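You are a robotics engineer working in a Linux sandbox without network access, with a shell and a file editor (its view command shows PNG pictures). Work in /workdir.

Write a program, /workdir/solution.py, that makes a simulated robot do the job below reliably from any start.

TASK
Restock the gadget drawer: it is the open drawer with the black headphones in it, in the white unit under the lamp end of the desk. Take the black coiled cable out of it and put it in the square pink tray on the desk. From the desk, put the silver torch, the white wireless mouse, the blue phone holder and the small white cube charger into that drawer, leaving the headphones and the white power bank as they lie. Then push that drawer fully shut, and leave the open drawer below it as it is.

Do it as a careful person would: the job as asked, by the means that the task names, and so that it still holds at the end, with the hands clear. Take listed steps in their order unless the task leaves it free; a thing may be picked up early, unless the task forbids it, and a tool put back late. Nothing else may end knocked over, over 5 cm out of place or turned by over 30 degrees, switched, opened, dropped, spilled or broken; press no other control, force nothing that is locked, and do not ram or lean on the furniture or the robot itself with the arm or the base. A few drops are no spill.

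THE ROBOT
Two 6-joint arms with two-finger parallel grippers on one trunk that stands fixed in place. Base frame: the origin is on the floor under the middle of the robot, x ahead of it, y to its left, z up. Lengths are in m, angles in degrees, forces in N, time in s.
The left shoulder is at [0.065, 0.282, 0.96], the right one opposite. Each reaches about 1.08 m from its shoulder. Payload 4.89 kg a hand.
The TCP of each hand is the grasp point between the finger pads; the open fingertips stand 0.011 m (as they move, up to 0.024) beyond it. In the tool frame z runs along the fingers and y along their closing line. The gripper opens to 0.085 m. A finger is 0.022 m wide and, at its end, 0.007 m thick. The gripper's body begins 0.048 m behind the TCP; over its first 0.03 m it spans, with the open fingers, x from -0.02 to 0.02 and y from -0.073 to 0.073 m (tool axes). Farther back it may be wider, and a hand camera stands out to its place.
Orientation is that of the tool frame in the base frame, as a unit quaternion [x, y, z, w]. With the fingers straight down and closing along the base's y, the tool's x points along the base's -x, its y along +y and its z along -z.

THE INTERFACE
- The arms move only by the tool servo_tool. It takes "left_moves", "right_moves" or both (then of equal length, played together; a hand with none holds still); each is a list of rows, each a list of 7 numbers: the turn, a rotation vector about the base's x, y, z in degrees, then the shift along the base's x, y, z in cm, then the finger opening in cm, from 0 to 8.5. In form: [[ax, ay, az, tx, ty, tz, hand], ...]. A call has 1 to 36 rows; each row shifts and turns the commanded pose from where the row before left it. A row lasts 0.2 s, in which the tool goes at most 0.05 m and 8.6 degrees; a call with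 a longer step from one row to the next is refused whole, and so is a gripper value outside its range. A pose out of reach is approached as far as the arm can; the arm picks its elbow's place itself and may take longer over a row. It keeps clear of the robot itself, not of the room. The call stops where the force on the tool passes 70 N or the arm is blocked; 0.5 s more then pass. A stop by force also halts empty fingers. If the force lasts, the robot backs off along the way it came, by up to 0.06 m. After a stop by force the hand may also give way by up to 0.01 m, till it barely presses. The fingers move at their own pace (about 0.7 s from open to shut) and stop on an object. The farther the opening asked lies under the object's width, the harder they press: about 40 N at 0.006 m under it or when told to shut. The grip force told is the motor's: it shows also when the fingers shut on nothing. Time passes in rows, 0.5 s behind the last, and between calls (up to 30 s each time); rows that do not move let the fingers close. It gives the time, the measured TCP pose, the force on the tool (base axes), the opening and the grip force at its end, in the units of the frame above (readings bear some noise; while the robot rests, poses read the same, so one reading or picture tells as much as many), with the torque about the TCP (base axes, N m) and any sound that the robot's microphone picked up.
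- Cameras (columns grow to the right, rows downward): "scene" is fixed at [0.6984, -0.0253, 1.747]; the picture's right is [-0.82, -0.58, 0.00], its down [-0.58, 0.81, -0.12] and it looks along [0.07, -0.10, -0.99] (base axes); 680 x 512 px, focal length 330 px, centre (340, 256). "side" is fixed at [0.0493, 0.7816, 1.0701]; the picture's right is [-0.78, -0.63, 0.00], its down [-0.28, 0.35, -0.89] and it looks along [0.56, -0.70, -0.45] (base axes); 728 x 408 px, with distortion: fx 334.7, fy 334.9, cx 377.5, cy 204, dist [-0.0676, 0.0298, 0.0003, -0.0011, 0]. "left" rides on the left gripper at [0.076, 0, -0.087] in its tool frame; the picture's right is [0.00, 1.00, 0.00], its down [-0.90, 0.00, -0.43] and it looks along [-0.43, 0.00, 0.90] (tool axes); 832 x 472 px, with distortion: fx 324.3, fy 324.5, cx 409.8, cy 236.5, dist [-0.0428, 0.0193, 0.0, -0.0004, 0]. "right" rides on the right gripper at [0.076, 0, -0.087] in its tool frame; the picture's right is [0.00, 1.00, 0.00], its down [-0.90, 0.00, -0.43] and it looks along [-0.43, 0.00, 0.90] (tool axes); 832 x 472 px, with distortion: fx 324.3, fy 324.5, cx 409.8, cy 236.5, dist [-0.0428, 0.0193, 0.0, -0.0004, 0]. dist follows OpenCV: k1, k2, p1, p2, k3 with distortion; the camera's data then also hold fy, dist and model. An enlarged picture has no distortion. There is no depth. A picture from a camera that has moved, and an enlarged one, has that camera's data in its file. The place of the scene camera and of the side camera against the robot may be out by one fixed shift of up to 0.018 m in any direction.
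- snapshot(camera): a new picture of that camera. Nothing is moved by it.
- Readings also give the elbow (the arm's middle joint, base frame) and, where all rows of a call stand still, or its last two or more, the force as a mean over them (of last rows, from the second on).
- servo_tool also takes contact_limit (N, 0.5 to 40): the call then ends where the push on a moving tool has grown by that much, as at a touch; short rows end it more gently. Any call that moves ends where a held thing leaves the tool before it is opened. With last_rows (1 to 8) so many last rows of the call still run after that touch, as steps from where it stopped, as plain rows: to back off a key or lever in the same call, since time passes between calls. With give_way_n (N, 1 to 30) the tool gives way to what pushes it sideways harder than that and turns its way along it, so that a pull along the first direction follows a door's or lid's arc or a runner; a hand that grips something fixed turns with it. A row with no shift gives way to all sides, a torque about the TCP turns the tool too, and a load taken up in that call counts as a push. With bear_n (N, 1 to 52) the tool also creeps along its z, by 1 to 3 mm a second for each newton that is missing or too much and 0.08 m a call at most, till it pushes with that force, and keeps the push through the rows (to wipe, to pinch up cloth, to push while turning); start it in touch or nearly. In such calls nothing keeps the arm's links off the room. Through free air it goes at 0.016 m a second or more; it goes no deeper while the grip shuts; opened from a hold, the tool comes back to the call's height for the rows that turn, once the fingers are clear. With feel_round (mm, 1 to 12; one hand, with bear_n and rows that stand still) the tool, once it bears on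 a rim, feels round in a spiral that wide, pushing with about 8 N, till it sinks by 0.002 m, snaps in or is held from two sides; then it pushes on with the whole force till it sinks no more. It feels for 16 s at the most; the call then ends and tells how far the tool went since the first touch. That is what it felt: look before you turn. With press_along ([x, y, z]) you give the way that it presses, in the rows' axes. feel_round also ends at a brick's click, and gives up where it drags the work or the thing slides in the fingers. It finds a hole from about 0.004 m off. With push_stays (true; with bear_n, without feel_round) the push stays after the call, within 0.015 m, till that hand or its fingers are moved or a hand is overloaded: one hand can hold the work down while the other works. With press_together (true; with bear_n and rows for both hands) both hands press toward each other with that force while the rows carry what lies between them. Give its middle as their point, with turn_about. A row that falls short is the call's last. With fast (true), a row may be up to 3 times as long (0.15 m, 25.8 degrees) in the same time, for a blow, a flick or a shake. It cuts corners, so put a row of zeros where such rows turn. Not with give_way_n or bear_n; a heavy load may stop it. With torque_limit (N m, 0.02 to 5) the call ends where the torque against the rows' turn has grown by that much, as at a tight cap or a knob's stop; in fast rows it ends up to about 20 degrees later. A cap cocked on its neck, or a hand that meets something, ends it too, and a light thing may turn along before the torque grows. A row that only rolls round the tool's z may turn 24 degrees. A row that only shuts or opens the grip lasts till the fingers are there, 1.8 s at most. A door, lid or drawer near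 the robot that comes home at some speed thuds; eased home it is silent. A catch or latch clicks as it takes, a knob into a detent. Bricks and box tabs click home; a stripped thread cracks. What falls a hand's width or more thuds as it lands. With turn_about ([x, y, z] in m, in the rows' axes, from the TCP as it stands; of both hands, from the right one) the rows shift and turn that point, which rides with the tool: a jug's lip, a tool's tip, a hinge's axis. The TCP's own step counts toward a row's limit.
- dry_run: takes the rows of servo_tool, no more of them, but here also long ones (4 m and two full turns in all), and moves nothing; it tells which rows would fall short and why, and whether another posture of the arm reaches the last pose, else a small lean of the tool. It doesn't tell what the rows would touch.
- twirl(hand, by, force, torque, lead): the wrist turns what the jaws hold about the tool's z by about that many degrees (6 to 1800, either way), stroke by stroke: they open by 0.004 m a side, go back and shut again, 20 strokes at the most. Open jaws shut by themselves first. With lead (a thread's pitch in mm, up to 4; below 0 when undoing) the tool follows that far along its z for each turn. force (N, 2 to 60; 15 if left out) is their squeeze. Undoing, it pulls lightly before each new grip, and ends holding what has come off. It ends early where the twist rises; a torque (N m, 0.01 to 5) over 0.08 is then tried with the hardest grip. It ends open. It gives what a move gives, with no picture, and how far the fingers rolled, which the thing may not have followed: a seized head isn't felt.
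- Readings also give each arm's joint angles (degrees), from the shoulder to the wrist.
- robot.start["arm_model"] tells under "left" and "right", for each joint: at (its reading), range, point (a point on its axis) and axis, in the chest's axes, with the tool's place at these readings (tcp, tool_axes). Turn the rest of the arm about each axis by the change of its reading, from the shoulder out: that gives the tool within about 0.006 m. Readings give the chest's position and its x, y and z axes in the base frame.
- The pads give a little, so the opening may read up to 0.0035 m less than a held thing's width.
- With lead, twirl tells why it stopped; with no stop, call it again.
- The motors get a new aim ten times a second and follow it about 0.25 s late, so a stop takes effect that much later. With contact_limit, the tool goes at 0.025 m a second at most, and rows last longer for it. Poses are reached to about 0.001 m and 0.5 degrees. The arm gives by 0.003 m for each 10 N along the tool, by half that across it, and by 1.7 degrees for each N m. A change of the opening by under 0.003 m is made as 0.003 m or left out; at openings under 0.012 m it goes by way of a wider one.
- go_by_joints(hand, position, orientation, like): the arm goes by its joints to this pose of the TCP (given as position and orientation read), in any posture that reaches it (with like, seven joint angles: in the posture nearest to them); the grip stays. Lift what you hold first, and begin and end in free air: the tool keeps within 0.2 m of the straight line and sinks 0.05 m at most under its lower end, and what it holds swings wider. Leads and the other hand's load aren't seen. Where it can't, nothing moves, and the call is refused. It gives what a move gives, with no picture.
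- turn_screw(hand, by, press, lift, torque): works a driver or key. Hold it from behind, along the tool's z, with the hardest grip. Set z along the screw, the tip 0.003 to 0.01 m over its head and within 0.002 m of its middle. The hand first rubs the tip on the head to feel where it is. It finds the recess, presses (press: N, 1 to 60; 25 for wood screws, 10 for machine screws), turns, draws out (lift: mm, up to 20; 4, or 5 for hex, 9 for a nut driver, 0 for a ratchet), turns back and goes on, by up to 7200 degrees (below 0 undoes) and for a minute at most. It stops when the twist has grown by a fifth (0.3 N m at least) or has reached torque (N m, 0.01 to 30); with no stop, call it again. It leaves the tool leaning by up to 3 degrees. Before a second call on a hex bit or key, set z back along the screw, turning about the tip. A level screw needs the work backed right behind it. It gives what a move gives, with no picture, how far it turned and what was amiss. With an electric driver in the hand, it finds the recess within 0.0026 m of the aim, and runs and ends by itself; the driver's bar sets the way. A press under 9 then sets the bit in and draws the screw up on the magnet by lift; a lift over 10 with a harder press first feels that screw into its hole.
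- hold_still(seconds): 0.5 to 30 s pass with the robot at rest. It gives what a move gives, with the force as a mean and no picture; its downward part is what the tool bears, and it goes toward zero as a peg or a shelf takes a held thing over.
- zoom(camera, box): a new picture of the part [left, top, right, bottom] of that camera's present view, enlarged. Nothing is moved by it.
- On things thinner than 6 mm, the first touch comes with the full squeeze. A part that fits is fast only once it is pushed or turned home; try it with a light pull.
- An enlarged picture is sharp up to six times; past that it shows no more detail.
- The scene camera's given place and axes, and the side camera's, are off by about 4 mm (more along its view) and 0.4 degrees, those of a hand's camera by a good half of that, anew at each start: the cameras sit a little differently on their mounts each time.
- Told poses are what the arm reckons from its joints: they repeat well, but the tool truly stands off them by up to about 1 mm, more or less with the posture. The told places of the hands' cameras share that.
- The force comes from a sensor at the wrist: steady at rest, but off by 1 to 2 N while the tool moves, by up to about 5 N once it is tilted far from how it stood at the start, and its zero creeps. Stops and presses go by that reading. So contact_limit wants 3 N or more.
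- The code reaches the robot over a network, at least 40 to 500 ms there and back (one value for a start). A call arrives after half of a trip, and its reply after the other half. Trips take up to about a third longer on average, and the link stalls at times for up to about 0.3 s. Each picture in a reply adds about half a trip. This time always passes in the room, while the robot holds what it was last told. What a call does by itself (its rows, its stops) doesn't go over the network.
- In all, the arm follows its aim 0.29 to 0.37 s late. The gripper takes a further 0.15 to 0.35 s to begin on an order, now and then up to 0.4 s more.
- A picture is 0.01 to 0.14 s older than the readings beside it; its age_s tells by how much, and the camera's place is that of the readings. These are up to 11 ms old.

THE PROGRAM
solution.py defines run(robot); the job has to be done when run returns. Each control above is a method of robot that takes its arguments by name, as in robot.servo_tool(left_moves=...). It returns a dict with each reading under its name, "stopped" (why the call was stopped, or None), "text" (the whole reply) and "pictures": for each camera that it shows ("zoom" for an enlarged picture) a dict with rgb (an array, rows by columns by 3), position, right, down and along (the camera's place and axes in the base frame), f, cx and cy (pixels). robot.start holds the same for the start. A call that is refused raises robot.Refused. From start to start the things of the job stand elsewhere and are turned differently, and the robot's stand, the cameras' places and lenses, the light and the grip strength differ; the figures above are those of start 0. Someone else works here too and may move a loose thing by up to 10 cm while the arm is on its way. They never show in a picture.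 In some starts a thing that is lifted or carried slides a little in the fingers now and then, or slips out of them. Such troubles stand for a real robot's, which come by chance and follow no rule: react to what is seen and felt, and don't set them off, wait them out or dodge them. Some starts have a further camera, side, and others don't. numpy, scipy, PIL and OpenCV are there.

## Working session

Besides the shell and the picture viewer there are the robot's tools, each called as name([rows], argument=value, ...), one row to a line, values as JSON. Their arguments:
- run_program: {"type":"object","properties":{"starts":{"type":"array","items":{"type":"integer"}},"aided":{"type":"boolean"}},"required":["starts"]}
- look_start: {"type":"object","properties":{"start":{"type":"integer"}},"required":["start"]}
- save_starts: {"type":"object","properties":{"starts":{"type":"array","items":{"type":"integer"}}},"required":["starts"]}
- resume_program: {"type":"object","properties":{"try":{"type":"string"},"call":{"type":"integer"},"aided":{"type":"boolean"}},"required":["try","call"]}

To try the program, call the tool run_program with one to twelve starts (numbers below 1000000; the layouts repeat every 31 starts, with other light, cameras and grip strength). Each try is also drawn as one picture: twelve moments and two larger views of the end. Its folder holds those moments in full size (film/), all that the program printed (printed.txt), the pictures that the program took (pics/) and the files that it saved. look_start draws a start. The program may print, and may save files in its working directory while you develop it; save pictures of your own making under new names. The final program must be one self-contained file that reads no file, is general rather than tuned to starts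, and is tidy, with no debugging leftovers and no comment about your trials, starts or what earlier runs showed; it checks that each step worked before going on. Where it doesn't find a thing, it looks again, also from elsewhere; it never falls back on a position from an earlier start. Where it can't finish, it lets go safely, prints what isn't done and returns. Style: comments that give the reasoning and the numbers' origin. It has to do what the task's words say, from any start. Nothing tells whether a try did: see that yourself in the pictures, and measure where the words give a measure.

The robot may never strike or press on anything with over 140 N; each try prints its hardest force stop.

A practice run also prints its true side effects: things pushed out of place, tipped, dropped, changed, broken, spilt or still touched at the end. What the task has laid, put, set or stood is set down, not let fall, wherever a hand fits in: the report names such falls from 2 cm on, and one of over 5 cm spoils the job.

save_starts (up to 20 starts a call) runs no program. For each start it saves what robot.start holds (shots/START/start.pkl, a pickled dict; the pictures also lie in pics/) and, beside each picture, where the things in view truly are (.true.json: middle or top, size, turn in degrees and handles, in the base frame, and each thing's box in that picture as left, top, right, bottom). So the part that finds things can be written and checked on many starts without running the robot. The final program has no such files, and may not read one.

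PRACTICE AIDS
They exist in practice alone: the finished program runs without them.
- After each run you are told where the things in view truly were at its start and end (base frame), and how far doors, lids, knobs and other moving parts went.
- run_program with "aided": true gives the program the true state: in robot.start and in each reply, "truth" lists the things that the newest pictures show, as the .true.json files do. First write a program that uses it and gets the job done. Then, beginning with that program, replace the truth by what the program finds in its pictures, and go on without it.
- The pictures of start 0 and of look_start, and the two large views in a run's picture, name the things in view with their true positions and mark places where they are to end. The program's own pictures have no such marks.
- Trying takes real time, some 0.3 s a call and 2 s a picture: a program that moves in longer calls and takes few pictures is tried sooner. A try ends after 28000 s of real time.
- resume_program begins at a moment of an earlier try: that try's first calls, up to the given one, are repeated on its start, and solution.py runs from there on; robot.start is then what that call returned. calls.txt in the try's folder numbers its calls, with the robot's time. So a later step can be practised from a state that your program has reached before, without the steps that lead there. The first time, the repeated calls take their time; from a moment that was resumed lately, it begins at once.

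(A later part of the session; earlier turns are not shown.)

run_program(starts=[300,301,302,303,304,305,306,307,308,309,310,311], aided=false)

```text
start 300: the program ran to its end; ended at 414 s after 211 calls; force stops 0; side effects: none; picture: runs/044_start300/film.png
truly, at the start (base frame, m): coiled cable middle [0.485, 0.263, 0.294], turned -68.0 degrees; pink tray top [0.875, -0.12, 0.737], turned -90.0 degrees; torch middle [0.902, -0.537, 0.756], turned 22.0 degrees; inside of the left unit middle drawer top [0.625, 0.2, 0.287], turned -90.0 degrees; white wireless mouse middle [0.89, -0.343, 0.751], turned -119.0 degrees; blue phone holder middle [0.765, -0.005, 0.745], turned -45.0 degrees; small white charger middle [0.999, -0.011, 0.747], turned -155.0 degrees; left unit middle drawer middle [0.608, 0.2, 0.331], slid to 0.41 (shut 0.0, open 0.42); lid middle [0.99, 0.31, 0.944], turned -90.0 degrees; sticky notes middle [0.84, 0.28, 0.739], turned -82.0 degrees; water bottle middle [0.99, 0.31, 0.84], turned -90.0 degrees; wireless mouse scroll wheel middle [0.877, -0.367, 0.756], turned to 0.0 degrees (shut 0.0, open 360.0); pink tray middle [0.875, -0.12, 0.749], turned -90.0 degrees; marker pen middle [0.87, 0.14, 0.743], turned -20.0 degrees; mug middle [1.05, 0.2, 0.781], turned 50.0 degrees
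truly, at the end (base frame, m): coiled cable middle [0.883, -0.124, 0.745], turned 144.0 degrees; pink tray top [0.875, -0.12, 0.737], turned -90.0 degrees; torch middle [0.897, 0.263, 0.309], turned 2.0 degrees; white wireless mouse middle [1.007, 0.199, 0.304], turned 0.0 degrees; blue phone holder middle [0.881, 0.204, 0.298], turned -90.0 degrees; small white charger middle [0.991, 0.127, 0.3], turned -180.0 degrees; left unit middle drawer middle [1.018, 0.2, 0.331], slid to 0.0 (shut 0.0, open 0.42)
truly, parts that move: left unit middle drawer slides from 0 (shut) to 420 (open) mm: 410 at the start, -0 to 410 on the way, 0 at the end; wireless mouse scroll wheel turns from 0 (shut) to 360 (open) degrees: 0 at the start, 0 to 0 on the way, 0 at the end; tester key slides from 0 (shut) to 2 (open) mm: -0 at the start, -0 to -0 on the way, -0 at the end; battery charger switch slides from 0 (shut) to 12 (open) mm: 0 at the start, 0 to 0 on the way, 0 at the end; watch band box lid turns from 0 (shut) to 170 (open) degrees: -0 at the start, -0 to -0 on the way, -0 at the end; left unit second drawer slides from 0 (shut) to 420 (open) mm: 401.3 at the start, 401.3 to 401.3 on the way, 401.3 at the end; waste bin bail turns from 0 (shut) to 120 (open) degrees: -0 at the start, -0 to -0 on the way, -0 at the end; left unit top drawer slides from 0 (shut) to 420 (open) mm: 0 at the start, 0 to 0 on the way, 0 at the end
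The drawer is restocked and shut.

start 301: the program ran to its end; ended at 440 s after 186 calls; force stops 0; side effects: none; picture: runs/044_start301/film.png
truly, at the start (base frame, m): coiled cable middle [0.479, 0.346, 0.294], turned -160.0 degrees; pink tray top [0.875, -0.07, 0.737], turned -90.0 degrees; torch middle [0.83, -0.413, 0.756], turned -111.0 degrees; inside of the left unit middle drawer top [0.625, 0.25, 0.287], turned -90.0 degrees; white wireless mouse middle [0.787, -0.236, 0.751], turned 109.0 degrees; blue phone holder middle [0.782, 0.051, 0.745], turned -41.0 degrees; small white charger middle [0.986, -0.1, 0.747], turned -106.0 degrees; left unit middle drawer middle [0.608, 0.25, 0.331], slid to 0.41 (shut 0.0, open 0.42); sticky notes middle [0.84, 0.33, 0.739], turned -82.0 degrees; wireless mouse scroll wheel middle [0.778, -0.211, 0.756], turned to 0.0 degrees (shut 0.0, open 360.0); lid middle [0.99, 0.36, 0.944], turned -90.0 degrees; marker pen middle [0.87, 0.19, 0.743], turned -20.0 degrees; water bottle middle [0.99, 0.36, 0.84], turned -90.0 degrees
truly, at the end (base frame, m): coiled cable middle [0.868, -0.066, 0.745], turned -31.0 degrees; pink tray top [0.875, -0.07, 0.737], turned -90.0 degrees; torch middle [0.883, 0.316, 0.309], turned 0.0 degrees; white wireless mouse middle [0.992, 0.244, 0.304], turned -90.0 degrees; blue phone holder middle [0.878, 0.255, 0.298], turned -90.0 degrees; small white charger middle [0.997, 0.142, 0.3], turned -90.0 degrees; left unit middle drawer middle [1.018, 0.25, 0.331], slid to -0.0 (shut 0.0, open 0.42)
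truly, parts that move: left unit middle drawer slides from 0 (shut) to 420 (open) mm: 410 at the start, -0 to 410 on the way, -0 at the end; wireless mouse scroll wheel turns from 0 (shut) to 360 (open) degrees: 0 at the start, 0 to 0 on the way, -0 at the end; tester key slides from 0 (shut) to 2 (open) mm: -0 at the start, -0 to -0 on the way, -0 at the end; battery charger switch slides from 0 (shut) to 12 (open) mm: 0 at the start, 0 to 0 on the way, 0 at the end; left unit second drawer slides from 0 (shut) to 420 (open) mm: 401.3 at the start, 401.3 to 401.3 on the way, 401.3 at the end; waste bin bail turns from 0 (shut) to 120 (open) degrees: -0 at the start, -0 to -0 on the way, -0 at the end; left unit top drawer slides from 0 (shut) to 420 (open) mm: 0 at the start, 0 to 0 on the way, 0 at the end; left unit fourth drawer slides from 0 (shut) to 420 (open) mm: 0 at the start, 0 to 0 on the way, 0 at the end
The drawer is restocked and shut.

start 302: the program ran to its end; ended at 410 s after 169 calls; force stops 0; side effects: none; picture: runs/044_start302/film.png
truly, at the start (base frame, m): coiled cable middle [0.417, 0.358, 0.294], turned 62.0 degrees; pink tray top [0.825, -0.02, 0.737], turned -90.0 degrees; torch middle [0.811, -0.404, 0.756], turned -5.0 degrees; inside of the left unit middle drawer top [0.575, 0.3, 0.287], turned -90.0 degrees; white wireless mouse middle [0.765, -0.15, 0.751], turned -90.0 degrees; blue phone holder middle [0.791, 0.148, 0.745], turned 16.0 degrees; small white charger middle [0.908, 0.131, 0.747], turned -158.0 degrees; left unit middle drawer middle [0.558, 0.3, 0.331], slid to 0.41 (shut 0.0, open 0.42); sticky notes middle [0.79, 0.38, 0.739], turned -82.0 degrees; wireless mouse scroll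 wheel middle [0.765, -0.177, 0.756], turned to 0.0 degrees (shut 0.0, open 360.0); marker pen middle [0.82, 0.24, 0.743], turned -20.0 degrees; pink tray middle [0.825, -0.02, 0.749], turned -90.0 degrees; lid middle [0.94, 0.41, 0.944], turned -90.0 degrees
truly, at the end (base frame, m): coiled cable middle [0.818, -0.017, 0.745], turned -32.0 degrees; pink tray top [0.825, -0.02, 0.737], turned -90.0 degrees; torch middle [0.827, 0.365, 0.309], turned 179.0 degrees; white wireless mouse middle [0.942, 0.301, 0.304], turned 1.0 degrees; blue phone holder middle [0.827, 0.306, 0.298], turned 90.0 degrees; small white charger middle [0.941, 0.228, 0.3], turned 180.0 degrees; left unit middle drawer middle [0.968, 0.3, 0.331], slid to 0.0 (shut 0.0, open 0.42)
truly, parts that move: left unit middle drawer slides from 0 (shut) to 420 (open) mm: 410 at the start, -0 to 410 on the way, 0 at the end; wireless mouse scroll wheel turns from 0 (shut) to 360 (open) degrees: 0 at the start, 0 to 0 on the way, 0 at the end; tester key slides from 0 (shut) to 2 (open) mm: -0 at the start, -0 to -0 on the way, -0 at the end; battery charger switch slides from 0 (shut) to 12 (open) mm: 0 at the start, 0 to 0 on the way, 0 at the end; left unit top drawer slides from 0 (shut) to 420 (open) mm: 0 at the start, 0 to 0 on the way, 0 at the end; left unit second drawer slides from 0 (shut) to 420 (open) mm: 401.3 at the start, 401.3 to 401.3 on the way, 401.3 at the end; lavalier microphone box lid turns from 0 (shut) to 170 (open) degrees: -0 at the start, -0 to -0 on the way, -0 at the end; waste bin bail turns from 0 (shut) to 120 (open) degrees: -0 at the start, -0 to -0 on the way, -0 at the end
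The drawer is restocked and shut.

start 303: the program ran to its end; ended at 360 s after 168 calls; force stops 0; side effects: none; picture: runs/044_start303/film.png
truly, at the start (base frame, m): coiled cable middle [0.442, 0.376, 0.294], turned 64.0 degrees; pink tray top [0.825, -0.02, 0.737], turned -90.0 degrees; torch middle [0.821, -0.334, 0.756], turned 105.0 degrees; inside of the left unit middle drawer top [0.575, 0.3, 0.287], turned -90.0 degrees; white wireless mouse middle [0.885, -0.149, 0.751], turned -10.0 degrees; blue phone holder middle [0.725, 0.117, 0.745], turned 72.0 degrees; small white charger middle [0.829, 0.148, 0.747], turned -150.0 degrees; left unit middle drawer middle [0.558, 0.3, 0.331], slid to 0.41 (shut 0.0, open 0.42); sticky notes middle [0.79, 0.38, 0.739], turned -82.0 degrees; lid middle [0.94, 0.41, 0.944], turned -90.0 degrees; marker pen middle [0.82, 0.24, 0.743], turned -20.0 degrees; water bottle middle [0.94, 0.41, 0.84], turned -90.0 degrees; pink tray middle [0.825, -0.02, 0.749], turned -90.0 degrees; wireless mouse scroll wheel middle [0.911, -0.154, 0.756], turned to 0.0 degrees (shut 0.0, open 360.0)
truly, at the end (base frame, m): coiled cable middle [0.818, -0.02, 0.745], turned -31.0 degrees; pink tray top [0.825, -0.02, 0.737], turned -90.0 degrees; torch middle [0.851, 0.366, 0.309], turned 0.0 degrees; white wireless mouse middle [0.954, 0.289, 0.304], turned -91.0 degrees; blue phone holder middle [0.837, 0.305, 0.298], turned -89.0 degrees; small white charger middle [0.958, 0.191, 0.3], turned -91.0 degrees; left unit middle drawer middle [0.968, 0.3, 0.331], slid to -0.0 (shut 0.0, open 0.42)
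truly, parts that move: left unit middle drawer slides from 0 (shut) to 420 (open) mm: 410 at the start, -0 to 410 on the way, -0 at the end; wireless mouse scroll wheel turns from 0 (shut) to 360 (open) degrees: 0 at the start, 0 to 0 on the way, 0 at the end; tester key slides from 0 (shut) to 2 (open) mm: -0 at the start, -0 to -0 on the way, -0 at the end; battery charger switch slides from 0 (shut) to 12 (open) mm: 0 at the start, 0 to 0 on the way, 0 at the end; left unit second drawer slides from 0 (shut) to 420 (open) mm: 401.3 at the start, 401.3 to 401.3 on the way, 401.3 at the end; lavalier microphone box lid turns from 0 (shut) to 170 (open) degrees: -0 at the start, -0 to -0 on the way, -0 at the end; waste bin bail turns from 0 (shut) to 120 (open) degrees: -0 at the start, -0 to -0 on the way, -0 at the end; brown microphone carton lid turns from 0 (shut) to 170 (open) degrees: -0 at the start, -0 to -0 on the way, -0 at the end
The drawer is restocked and shut.

start 304: the program ran to its end; ended at 400 s after 197 calls; force stops 0; side effects: none; picture: runs/044_start304/film.png
truly, at the start (base frame, m): coiled cable middle [0.41, 0.381, 0.294], turned 29.0 degrees; pink tray top [0.875, -0.02, 0.737], turned -90.0 degrees; torch middle [0.922, -0.214, 0.756], turned -65.0 degrees; inside of the left unit middle drawer top [0.625, 0.3, 0.287], turned -90.0 degrees; white wireless mouse middle [0.771, -0.155, 0.751], turned 96.0 degrees; blue phone holder middle [0.989, 0.111, 0.745], turned 39.0 degrees; small white charger middle [0.881, 0.166, 0.747], turned 61.0 degrees; left unit middle drawer middle [0.608, 0.3, 0.331], slid to 0.41 (shut 0.0, open 0.42); wireless mouse scroll wheel middle [0.768, -0.128, 0.756], turned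 to 0.0 degrees (shut 0.0, open 360.0); pink tray middle [0.875, -0.02, 0.749], turned -90.0 degrees; sticky notes middle [0.84, 0.38, 0.739], turned -82.0 degrees; marker pen middle [0.87, 0.24, 0.743], turned -20.0 degrees
truly, at the end (base frame, m): coiled cable middle [0.88, -0.018, 0.745], turned 150.0 degrees; pink tray top [0.875, -0.02, 0.737], turned -90.0 degrees; torch middle [0.884, 0.367, 0.309], turned -1.0 degrees; white wireless mouse middle [0.99, 0.299, 0.304], turned 180.0 degrees; blue phone holder middle [0.877, 0.31, 0.298], turned 90.0 degrees; small white charger middle [0.986, 0.227, 0.3], turned 0.0 degrees; left unit middle drawer middle [1.018, 0.3, 0.331], slid to -0.0 (shut 0.0, open 0.42)
truly, parts that move: left unit middle drawer slides from 0 (shut) to 420 (open) mm: 410 at the start, -0 to 410 on the way, -0 at the end; wireless mouse scroll wheel turns from 0 (shut) to 360 (open) degrees: 0 at the start, 0 to 0 on the way, 0 at the end; tester key slides from 0 (shut) to 2 (open) mm: -0 at the start, -0 to -0 on the way, -0 at the end; battery charger switch slides from 0 (shut) to 12 (open) mm: 0 at the start, 0 to 0 on the way, 0 at the end; left unit second drawer slides from 0 (shut) to 420 (open) mm: 401.3 at the start, 401.3 to 401.3 on the way, 401.3 at the end; waste bin bail turns from 0 (shut) to 120 (open) degrees: -0 at the start, -0 to -0 on the way, -0 at the end; left unit top drawer slides from 0 (shut) to 420 (open) mm: 0 at the start, 0 to 0 on the way, 0 at the end; left unit fourth drawer slides from 0 (shut) to 420 (open) mm: 0 at the start, 0 to 0 on the way, 0 at the end
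Trouble: the small white cube charger is not where it was
The drawer is restocked and shut.

start 305: the program ran to its end; ended at 389 s after 162 calls; force stops 0; side effects: none; picture: runs/044_start305/film.png
truly, at the start (base frame, m): coiled cable middle [0.387, 0.228, 0.294], turned 166.0 degrees; pink tray top [0.825, -0.12, 0.737], turned -90.0 degrees; torch middle [0.831, -0.416, 0.756], turned -129.0 degrees; inside of the left unit middle drawer top [0.575, 0.2, 0.287], turned -90.0 degrees; white wireless mouse middle [0.765, -0.25, 0.751], turned -90.0 degrees; blue phone holder middle [0.919, 0.035, 0.745], turned 75.0 degrees; small white charger middle [0.708, 0.06, 0.747], turned 149.0 degrees; left unit middle drawer middle [0.558, 0.2, 0.331], slid to 0.41 (shut 0.0, open 0.42); wireless mouse scroll wheel middle [0.765, -0.277, 0.756], turned to 0.0 degrees (shut 0.0, open 360.0); lid middle [0.94, 0.31, 0.944], turned -90.0 degrees; pink tray middle [0.825, -0.12, 0.749], turned -90.0 degrees; sticky notes middle [0.79, 0.28, 0.739], turned -82.0 degrees; water bottle middle [0.94, 0.31, 0.84], turned -90.0 degrees; marker pen middle [0.82, 0.14, 0.743], turned -20.0 degrees
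truly, at the end (base frame, m): coiled cable middle [0.817, -0.121, 0.745], turned -23.0 degrees; pink tray top [0.825, -0.12, 0.737], turned -90.0 degrees; torch middle [0.834, 0.264, 0.309], turned 179.0 degrees; white wireless mouse middle [0.943, 0.197, 0.304], turned -90.0 degrees; blue phone holder middle [0.829, 0.205, 0.298], turned -1.0 degrees; small white charger middle [0.948, 0.092, 0.3], turned -90.0 degrees; left unit middle drawer middle [0.968, 0.2, 0.331], slid to -0.0 (shut 0.0, open 0.42)
truly, parts that move: left unit middle drawer slides from 0 (shut) to 420 (open) mm: 410 at the start, -0 to 410 on the way, -0 at the end; wireless mouse scroll wheel turns from 0 (shut) to 360 (open) degrees: 0 at the start, 0 to 0 on the way, 0 at the end; tester key slides from 0 (shut) to 2 (open) mm: -0 at the start, -0 to -0 on the way, -0 at the end; battery charger switch slides from 0 (shut) to 12 (open) mm: 0 at the start, 0 to 0 on the way, 0 at the end; left unit second drawer slides from 0 (shut) to 420 (open) mm: 401.3 at the start, 401.3 to 401.3 on the way, 401.3 at the end; waste bin bail turns from 0 (shut) to 120 (open) degrees: -0 at the start, -0 to -0 on the way, -0 at the end; left unit top drawer slides from 0 (shut) to 420 (open) mm: 0 at the start, 0 to 0 on the way, 0 at the end; left unit fourth drawer slides from 0 (shut) to 420 (open) mm: 0 at the start, 0 to 0 on the way, 0 at the end
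The drawer is restocked and shut.

start 306: the program ran to its end; ended at 445 s after 194 calls; force stops 0; side effects: none; picture: runs/044_start306/film.png
truly, at the start (base frame, m): coiled cable middle [0.518, 0.321, 0.294], turned -96.0 degrees; pink tray top [0.875, -0.07, 0.737], turned -90.0 degrees; torch middle [0.81, -0.386, 0.756], turned -18.0 degrees; inside of the left unit middle drawer top [0.625, 0.25, 0.287], turned -90.0 degrees; white wireless mouse middle [0.848, -0.221, 0.751], turned -51.0 degrees; blue phone holder middle [0.992, 0.067, 0.745], turned -69.0 degrees; small white charger middle [0.813, 0.08, 0.747], turned -72.0 degrees; left unit middle drawer middle [0.608, 0.25, 0.331], slid to 0.41 (shut 0.0, open 0.42); wireless mouse scroll wheel middle [0.865, -0.242, 0.756], turned to 0.0 degrees (shut 0.0, open 360.0); pink tray middle [0.875, -0.07, 0.749], turned -90.0 degrees; sticky notes middle [0.84, 0.33, 0.739], turned -82.0 degrees; marker pen middle [0.87, 0.19, 0.743], turned -20.0 degrees
truly, at the end (base frame, m): coiled cable middle [0.877, -0.071, 0.745], turned 150.0 degrees; pink tray top [0.875, -0.07, 0.737], turned -90.0 degrees; torch middle [0.899, 0.316, 0.309], turned 0.0 degrees; white wireless mouse middle [1.01, 0.247, 0.304], turned 0.0 degrees; blue phone holder middle [0.881, 0.258, 0.298], turned 2.0 degrees; small white charger middle [1.003, 0.14, 0.3], turned -91.0 degrees; left unit middle drawer middle [1.018, 0.25, 0.331], slid to -0.0 (shut 0.0, open 0.42)
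truly, parts that move: left unit middle drawer slides from 0 (shut) to 420 (open) mm: 410 at the start, -0 to 410 on the way, -0 at the end; wireless mouse scroll wheel turns from 0 (shut) to 360 (open) degrees: 0 at the start, 0 to 0 on the way, -0 at the end; tester key slides from 0 (shut) to 2 (open) mm: -0 at the start, -0 to -0 on the way, -0 at the end; battery charger switch slides from 0 (shut) to 12 (open) mm: 0 at the start, 0 to 0 on the way, 0 at the end; left unit second drawer slides from 0 (shut) to 420 (open) mm: 401.3 at the start, 401.3 to 401.3 on the way, 401.3 at the end; waste bin bail turns from 0 (shut) to 120 (open) degrees: -0 at the start, -0 to -0 on the way, -0 at the end; left unit top drawer slides from 0 (shut) to 420 (open) mm: 0 at the start, 0 to 0 on the way, 0 at the end; left unit fourth drawer slides from 0 (shut) to 420 (open) mm: 0 at the start, 0 to 0 on the way, 0 at the end
The drawer is restocked and shut.

start 307: the program ran to its end; ended at 342 s after 176 calls; force stops 0; side effects: none; picture: runs/044_start307/film.png
truly, at the start (base frame, m): coiled cable middle [0.481, 0.266, 0.294], turned -180.0 degrees; pink tray top [0.875, -0.12, 0.737], turned -90.0 degrees; torch middle [0.864, -0.45, 0.756], turned 112.0 degrees; inside of the left unit middle drawer top [0.625, 0.2, 0.287], turned -90.0 degrees; white wireless mouse middle [0.815, -0.25, 0.751], turned -90.0 degrees; blue phone holder middle [0.79, -0.003, 0.745], turned -136.0 degrees; small white charger middle [0.951, 0.03, 0.747], turned 61.0 degrees; left unit middle drawer middle [0.608, 0.2, 0.331], slid to 0.41 (shut 0.0, open 0.42); sticky notes middle [0.84, 0.28, 0.739], turned -82.0 degrees; wireless mouse scroll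 wheel middle [0.815, -0.277, 0.756], turned to 0.0 degrees (shut 0.0, open 360.0)
truly, at the end (base frame, m): coiled cable middle [0.864, -0.119, 0.745], turned 18.0 degrees; pink tray top [0.875, -0.12, 0.737], turned -90.0 degrees; torch middle [0.898, 0.264, 0.309], turned 180.0 degrees; white wireless mouse middle [0.996, 0.173, 0.304], turned -85.0 degrees; blue phone holder middle [0.888, 0.203, 0.298], turned 90.0 degrees; small white charger middle [1.0, 0.078, 0.3], turned 0.0 degrees; left unit middle drawer middle [1.018, 0.2, 0.331], slid to -0.0 (shut 0.0, open 0.42)
truly, parts that move: left unit middle drawer slides from 0 (shut) to 420 (open) mm: 410 at the start, -0 to 410 on the way, -0 at the end; wireless mouse scroll wheel turns from 0 (shut) to 360 (open) degrees: 0 at the start, 0 to 0 on the way, 0 at the end; tester key slides from 0 (shut) to 2 (open) mm: -0 at the start, -0 to -0 on the way, -0 at the end; battery charger switch slides from 0 (shut) to 12 (open) mm: 0 at the start, 0 to 0 on the way, 0 at the end; left unit top drawer slides from 0 (shut) to 420 (open) mm: 0 at the start, 0 to 0 on the way, 0 at the end; left unit second drawer slides from 0 (shut) to 420 (open) mm: 401.3 at the start, 401.3 to 401.3 on the way, 401.3 at the end; waste bin bail turns from 0 (shut) to 120 (open) degrees: -0 at the start, -0 to -0 on the way, -0 at the end; left unit fourth drawer slides from 0 (shut) to 420 (open) mm: 0 at the start, 0 to 0 on the way, 0 at the end
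The drawer is restocked and shut.

start 308: the program ran to its end; ended at 554 s after 257 calls; force stops 0; side effects: torch was dropped, not set down; torch was let fall 47 cm into its place; picture: runs/044_start308/film.png
truly, at the start (base frame, m): coiled cable middle [0.465, 0.293, 0.294], turned -94.0 degrees; pink tray top [0.875, -0.07, 0.737], turned -90.0 degrees; torch middle [0.96, -0.418, 0.756], turned -89.0 degrees; inside of the left unit middle drawer top [0.625, 0.25, 0.287], turned -90.0 degrees; white wireless mouse middle [0.797, -0.279, 0.751], turned -97.0 degrees; blue phone holder middle [0.861, 0.04, 0.745], turned 90.0 degrees; small white charger middle [0.963, 0.114, 0.747], turned -161.0 degrees; left unit middle drawer middle [0.608, 0.25, 0.331], slid to 0.41 (shut 0.0, open 0.42); wireless mouse scroll wheel middle [0.794, -0.306, 0.756], turned to 0.0 degrees (shut 0.0, open 360.0); pink tray middle [0.875, -0.07, 0.749], turned -90.0 degrees; sticky notes middle [0.84, 0.33, 0.739], turned -82.0 degrees; marker pen middle [0.87, 0.19, 0.743], turned -20.0 degrees
truly, at the end (base frame, m): coiled cable middle [0.863, -0.068, 0.745], turned -38.0 degrees; pink tray top [0.875, -0.07, 0.737], turned -90.0 degrees; torch middle [0.875, 0.129, 0.31], turned 1.0 degrees; white wireless mouse middle [0.992, 0.256, 0.304], turned 1.0 degrees; blue phone holder middle [0.877, 0.254, 0.298], turned 90.0 degrees; small white charger middle [0.997, 0.137, 0.3], turned 90.0 degrees; left unit middle drawer middle [1.018, 0.25, 0.331], slid to -0.0 (shut 0.0, open 0.42)
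truly, parts that move: left unit middle drawer slides from 0 (shut) to 420 (open) mm: 410 at the start, -0 to 410 on the way, -0 at the end; wireless mouse scroll wheel turns from 0 (shut) to 360 (open) degrees: 0 at the start, 0 to 0 on the way, -0 at the end; tester key slides from 0 (shut) to 2 (open) mm: -0 at the start, -0 to -0 on the way, -0 at the end; battery charger switch slides from 0 (shut) to 12 (open) mm: 0 at the start, 0 to 0 on the way, 0 at the end; left unit top drawer slides from 0 (shut) to 420 (open) mm: 0 at the start, 0 to 0 on the way, 0 at the end; watch band box lid turns from 0 (shut) to 170 (open) degrees: -0 at the start, -0 to -0 on the way, -0 at the end; left unit second drawer slides from 0 (shut) to 420 (open) mm: 401.3 at the start, 401.3 to 401.3 on the way, 401.3 at the end; waste bin bail turns from 0 (shut) to 120 (open) degrees: -0 at the start, -0 to -0 on the way, -0 at the end
Trouble: the black coiled cable slipped out of the fingers
Trouble: the silver torch slipped out of the fingers
Trouble: neither arm can take the silver torch where it lies
Trouble: neither arm can take the silver torch where it lies
Trouble: neither arm can take the silver torch where it lies
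Trouble: neither arm can take the silver torch where it lies
Trouble: neither arm can take the silver torch where it lies
Trouble: neither arm can take the silver torch where it lies
Trouble: neither arm can take the silver torch where it lies
Trouble: neither arm can take the silver torch where it lies
Not done: the silver torch fell into the drawer and was not laid anew

start 309: the program ran to its end; ended at 395 s after 205 calls; force stops 0; side effects: none; picture: runs/044_start309/film.png
truly, at the start (base frame, m): coiled cable middle [0.549, 0.288, 0.294], turned 96.0 degrees; pink tray top [0.875, -0.07, 0.737], turned -90.0 degrees; torch middle [0.809, -0.371, 0.756], turned 172.0 degrees; inside of the left unit middle drawer top [0.625, 0.25, 0.287], turned -90.0 degrees; white wireless mouse middle [0.897, -0.264, 0.751], turned -140.0 degrees; blue phone holder middle [0.812, 0.045, 0.745], turned -64.0 degrees; small white charger middle [0.989, -0.151, 0.747], turned -149.0 degrees; left unit middle drawer middle [0.608, 0.25, 0.331], slid to 0.41 (shut 0.0, open 0.42); sticky notes middle [0.84, 0.33, 0.739], turned -82.0 degrees; lid middle [0.99, 0.36, 0.944], turned -90.0 degrees; water bottle middle [0.99, 0.36, 0.84], turned -90.0 degrees; marker pen middle [0.87, 0.19, 0.743], turned -20.0 degrees
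truly, at the end (base frame, m): coiled cable middle [0.866, -0.071, 0.745], turned -29.0 degrees; pink tray top [0.875, -0.07, 0.737], turned -90.0 degrees; torch middle [0.904, 0.319, 0.309], turned 179.0 degrees; white wireless mouse middle [1.004, 0.251, 0.304], turned -180.0 degrees; blue phone holder middle [0.889, 0.257, 0.298], turned -91.0 degrees; small white charger middle [1.005, 0.178, 0.3], turned 180.0 degrees; left unit middle drawer middle [1.018, 0.25, 0.331], slid to 0.0 (shut 0.0, open 0.42)
truly, parts that move: left unit middle drawer slides from 0 (shut) to 420 (open) mm: 410 at the start, -0 to 410 on the way, 0 at the end; wireless mouse scroll wheel turns from 0 (shut) to 360 (open) degrees: 0 at the start, 0 to 0 on the way, 0 at the end; tester key slides from 0 (shut) to 2 (open) mm: -0 at the start, -0 to -0 on the way, -0 at the end; battery charger switch slides from 0 (shut) to 12 (open) mm: 0 at the start, 0 to 0 on the way, 0 at the end; left unit second drawer slides from 0 (shut) to 420 (open) mm: 401.3 at the start, 401.3 to 401.3 on the way, 401.3 at the end; lavalier microphone box lid turns from 0 (shut) to 170 (open) degrees: -0 at the start, -0 to -0 on the way, -0 at the end; left unit fourth drawer slides from 0 (shut) to 420 (open) mm: 0 at the start, 0 to 0 on the way, 0 at the end; waste bin bail turns from 0 (shut) to 120 (open) degrees: -0 at the start, -0 to -0 on the way, -0 at the end
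The drawer is restocked and shut.

start 310: the program ran to its end; ended at 418 s after 218 calls; force stops 0; side effects: none; picture: runs/044_start310/film.png
truly, at the start (base frame, m): coiled cable middle [0.413, 0.305, 0.294], turned -104.0 degrees; pink tray top [0.875, -0.07, 0.737], turned -90.0 degrees; torch middle [0.834, -0.46, 0.756], turned 18.0 degrees; inside of the left unit middle drawer top [0.625, 0.25, 0.287], turned -90.0 degrees; white wireless mouse middle [0.976, -0.226, 0.751], turned 101.0 degrees; blue phone holder middle [0.863, 0.039, 0.745], turned 4.0 degrees; small white charger middle [0.949, 0.114, 0.747], turned 153.0 degrees; left unit middle drawer middle [0.608, 0.25, 0.331], slid to 0.41 (shut 0.0, open 0.42); sticky notes middle [0.84, 0.33, 0.739], turned -82.0 degrees; pink tray middle [0.875, -0.07, 0.749], turned -90.0 degrees; marker pen middle [0.87, 0.19, 0.743], turned -20.0 degrees
truly, at the end (base frame, m): coiled cable middle [0.865, -0.07, 0.745], turned 37.0 degrees; pink tray top [0.875, -0.07, 0.737], turned -90.0 degrees; torch middle [0.886, 0.309, 0.309], turned 1.0 degrees; white wireless mouse middle [1.003, 0.245, 0.304], turned 0.0 degrees; blue phone holder middle [0.884, 0.249, 0.298], turned -180.0 degrees; small white charger middle [0.992, 0.178, 0.3], turned 180.0 degrees; left unit middle drawer middle [1.018, 0.25, 0.331], slid to 0.0 (shut 0.0, open 0.42)
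truly, parts that move: left unit middle drawer slides from 0 (shut) to 420 (open) mm: 410 at the start, -0 to 410 on the way, 0 at the end; wireless mouse scroll wheel turns from 0 (shut) to 360 (open) degrees: 0 at the start, 0 to 0 on the way, 0 at the end; tester key slides from 0 (shut) to 2 (open) mm: -0 at the start, -0 to -0 on the way, -0 at the end; battery charger switch slides from 0 (shut) to 12 (open) mm: 0 at the start, 0 to 0 on the way, 0 at the end; left unit second drawer slides from 0 (shut) to 420 (open) mm: 401.3 at the start, 401.3 to 401.3 on the way, 401.3 at the end; waste bin bail turns from 0 (shut) to 120 (open) degrees: -0 at the start, -0 to -0 on the way, -0 at the end; left unit top drawer slides from 0 (shut) to 420 (open) mm: 0 at the start, 0 to 0 on the way, 0 at the end; left unit fourth drawer slides from 0 (shut) to 420 (open) mm: 0 at the start, 0 to 0 on the way, 0 at the end
Trouble: the silver torch slipped out of the fingers
The drawer is restocked and shut.

start 311: the program ran to its end; ended at 391 s after 182 calls; force stops 0; side effects: none; picture: runs/044_start311/film.png
truly, at the start (base frame, m): coiled cable middle [0.431, 0.217, 0.294], turned -11.0 degrees; pink tray top [0.875, -0.12, 0.737], turned -90.0 degrees; torch middle [0.797, -0.379, 0.756], turned 150.0 degrees; inside of the left unit middle drawer top [0.625, 0.2, 0.287], turned -90.0 degrees; white wireless mouse middle [0.791, -0.256, 0.751], turned 174.0 degrees; blue phone holder middle [0.779, 0.037, 0.745], turned -169.0 degrees; small white charger middle [0.764, -0.096, 0.747], turned 179.0 degrees; left unit middle drawer middle [0.608, 0.2, 0.331], slid to 0.41 (shut 0.0, open 0.42); wireless mouse scroll wheel middle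 [0.764, -0.253, 0.756], turned to 0.0 degrees (shut 0.0, open 360.0); lid middle [0.99, 0.31, 0.944], turned -90.0 degrees; sticky notes middle [0.84, 0.28, 0.739], turned -82.0 degrees; water bottle middle [0.99, 0.31, 0.84], turned -90.0 degrees; pink tray middle [0.875, -0.12, 0.749], turned -90.0 degrees; marker pen middle [0.87, 0.14, 0.743], turned -20.0 degrees; mug middle [1.05, 0.2, 0.781], turned 50.0 degrees
truly, at the end (base frame, m): coiled cable middle [0.88, -0.113, 0.745], turned 156.0 degrees; pink tray top [0.875, -0.12, 0.737], turned -90.0 degrees; torch middle [0.914, 0.264, 0.309], turned 179.0 degrees; white wireless mouse middle [1.007, 0.198, 0.304], turned -180.0 degrees; blue phone holder middle [0.887, 0.2, 0.298], turned 90.0 degrees; small white charger middle [0.996, 0.126, 0.3], turned -180.0 degrees; left unit middle drawer middle [1.018, 0.2, 0.331], slid to -0.0 (shut 0.0, open 0.42)
truly, parts that move: left unit middle drawer slides from 0 (shut) to 420 (open) mm: 410 at the start, -0 to 410 on the way, -0 at the end; wireless mouse scroll wheel turns from 0 (shut) to 360 (open) degrees: 0 at the start, 0 to 0 on the way, -0 at the end; tester key slides from 0 (shut) to 2 (open) mm: -0 at the start, -0 to -0 on the way, -0 at the end; battery charger switch slides from 0 (shut) to 12 (open) mm: 0 at the start, 0 to 0 on the way, 0 at the end; left unit second drawer slides from 0 (shut) to 420 (open) mm: 401.3 at the start, 401.3 to 401.3 on the way, 401.3 at the end; lavalier microphone box lid turns from 0 (shut) to 170 (open) degrees: -0 at the start, -0 to -0 on the way, -0 at the end; waste bin bail turns from 0 (shut) to 120 (open) degrees: -0 at the start, -0 to -0 on the way, -0 at the end; left unit top drawer slides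 from 0 (shut) to 420 (open) mm: 0 at the start, 0 to 0 on the way, 0 at the end
The drawer is restocked and shut.
```

View /workdir/runs/044_start308/film.png

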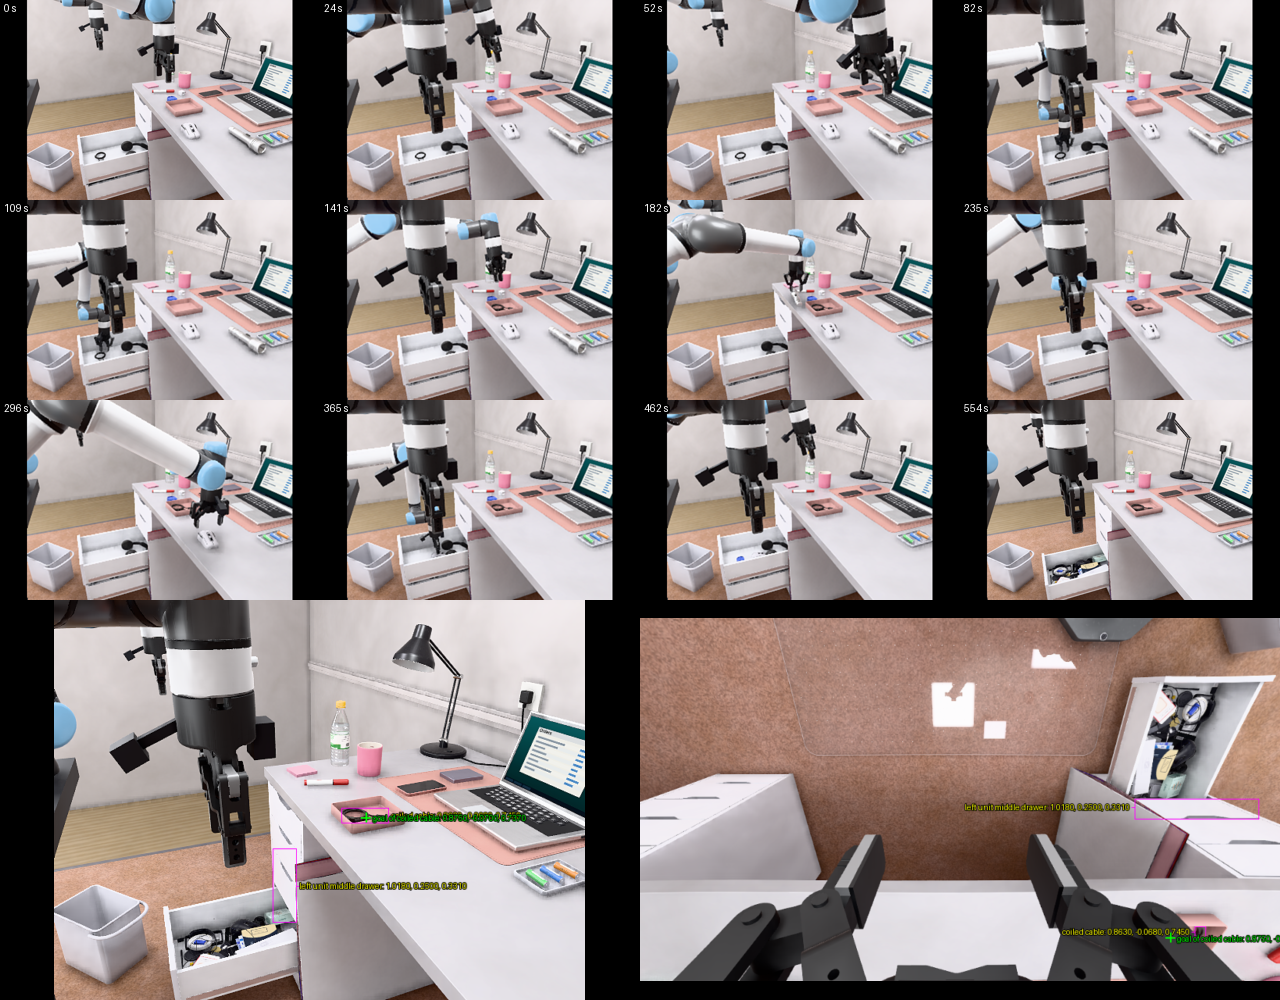

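```bash
cd /workdir && cat runs/044_start308/printed.txt && ls runs/044_start308/pics | grep png | tr '\n' ' ' && wc -l runs/044_start308/calls.txt && cut -c1-200 runs/044_start308/calls.txt | sed -n 60,200p
```

```text
Trouble: the black coiled cable slipped out of the fingers
Trouble: the silver torch slipped out of the fingers
Trouble: neither arm can take the silver torch where it lies
Trouble: neither arm can take the silver torch where it lies
Trouble: neither arm can take the silver torch where it lies
Trouble: neither arm can take the silver torch where it lies
Trouble: neither arm can take the silver torch where it lies
Trouble: neither arm can take the silver torch where it lies
Trouble: neither arm can take the silver torch where it lies
Trouble: neither arm can take the silver torch where it lies
Not done: the silver torch fell into the drawer and was not laid anew
000_left.png 000_right.png 000_scene.png 000_side.png 002_left.png 004_left.png 011_left.png 015_left.png 018_left.png 026_right.png 029_right.png 033_right.png 040_left.png 044_left.png 047_left.png 051_left.png 054_left.png 064_left.png 067_left.png 071_left.png 074_left.png 083_left.png 090_left.png 097_right.png 099_right.png 107_right.png 114_right.png 120_left.png 122_left.png 133_left.png 136_left.png 139_left.png 143_left.png 146_left.png 149_left.png 153_left.png 156_left.png 159_left.png 163_left.png 169_right.png 171_right.png 175_right.png 178_right.png 180_right.png 187_right.png 194_right.png 200_left.png 202_left.png 209_left.png 216_left.png 219_left.png 221_left.png 229_left.png 236_left.png 239_left.png 241_left.png 249_left.png 255_left.png 258_left.png 262_left.png 265_left.png 268_left.png 271_left.png 275_left.png 278_left.png 281_left.png 284_left.png 298_left.png 257 runs/044_start308/calls.txt
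60 114.4 s servo_tool
61 116.3 s servo_tool
62 117.0 s dry_run
63 125.3 s servo_tool
64 127.5 s servo_tool
65 127.9 s snapshot
66 130.0 s servo_tool
67 133.6 s servo_tool
68 135.4 s servo_tool
69 137.4 s servo_tool
70 139.2 s servo_tool
71 139.6 s snapshot
72 141.4 s dry_run
73 147.1 s servo_tool
74 147.5 s dry_run
75 152.4 s servo_tool
76 153.0 s snapshot
77 156.1 s servo_tool
78 156.5 s snapshot
79 161.5 s servo_tool
80 163.5 s servo_tool
81 165.4 s servo_tool
82 166.0 s dry_run
83 172.4 s servo_tool
84 172.9 s snapshot
85 174.9 s servo_tool
86 178.4 s servo_tool
87 180.1 s servo_tool
88 182.2 s servo_tool
89 184.0 s servo_tool
90 184.5 s snapshot
91 186.3 s dry_run
92 191.8 s servo_tool
93 192.3 s dry_run
94 197.2 s servo_tool
95 197.7 s snapshot
96 201.0 s servo_tool
97 201.5 s snapshot
98 206.5 s servo_tool
99 208.4 s servo_tool
100 210.3 s servo_tool
101 210.9 s dry_run
102 214.7 s servo_tool
103 216.2 s servo_tool
104 216.7 s dry_run
105 221.4 s servo_tool
106 221.8 s snapshot
107 222.5 s dry_run
108 224.8 s servo_tool
109 225.2 s snapshot
110 229.5 s dry_run
111 231.8 s servo_tool
112 232.2 s snapshot
113 232.9 s dry_run
114 235.2 s servo_tool
115 235.7 s snapshot
116 239.5 s dry_run
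117 241.8 s servo_tool
118 242.2 s snapshot
119 242.9 s dry_run
120 245.3 s servo_tool
121 245.8 s snapshot
122 249.9 s dry_run
123 252.2 s servo_tool
124 252.6 s snapshot
125 253.3 s dry_run
126 255.3 s servo_tool
127 255.7 s snapshot
128 259.9 s dry_run
129 262.2 s servo_tool
130 262.7 s snapshot
131 263.4 s dry_run
132 265.7 s servo_tool
133 266.1 s snapshot
134 269.8 s dry_run
135 276.2 s servo_tool
136 276.7 s dry_run
137 281.4 s servo_tool
138 281.8 s snapshot
139 284.8 s servo_tool
140 285.2 s snapshot
141 286.9 s servo_tool
142 287.4 s dry_run
143 288.9 s servo_tool
144 289.3 s snapshot
145 290.9 s dry_run
146 292.6 s servo_tool
147 293.0 s snapshot
148 296.0 s servo_tool
149 296.4 s snapshot
150 300.8 s servo_tool
151 302.4 s servo_tool
152 304.4 s servo_tool
153 304.9 s dry_run
154 310.2 s servo_tool
155 310.6 s snapshot
156 312.7 s servo_tool
157 316.4 s servo_tool
158 318.0 s servo_tool
159 320.1 s servo_tool
160 321.9 s servo_tool
161 322.3 s snapshot
162 323.7 s dry_run
163 329.2 s servo_tool
164 329.7 s dry_run
165 334.6 s servo_tool
166 335.1 s snapshot
167 338.1 s servo_tool
168 338.5 s snapshot
169 342.9 s servo_tool
170 344.9 s servo_tool
171 346.9 s servo_tool
172 347.5 s dry_run
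173 355.6 s servo_tool
174 356.0 s snapshot
175 358.0 s servo_tool
176 361.4 s servo_tool
177 363.2 s servo_tool
178 365.3 s servo_tool
179 367.0 s servo_tool
180 367.4 s snapshot
181 368.9 s dry_run
182 375.3 s servo_tool
183 375.7 s snapshot
184 378.4 s servo_tool
185 378.8 s snapshot
186 382.6 s servo_tool
187 384.5 s servo_tool
188 386.4 s servo_tool
189 387.0 s dry_run
190 395.3 s servo_tool
191 397.0 s servo_tool
192 397.4 s snapshot
193 399.2 s servo_tool
194 402.8 s servo_tool
195 404.5 s servo_tool
196 406.6 s servo_tool
197 408.2 s servo_tool
198 408.7 s snapshot
199 410.4 s dry_run
200 417.5 s servo_tool
```

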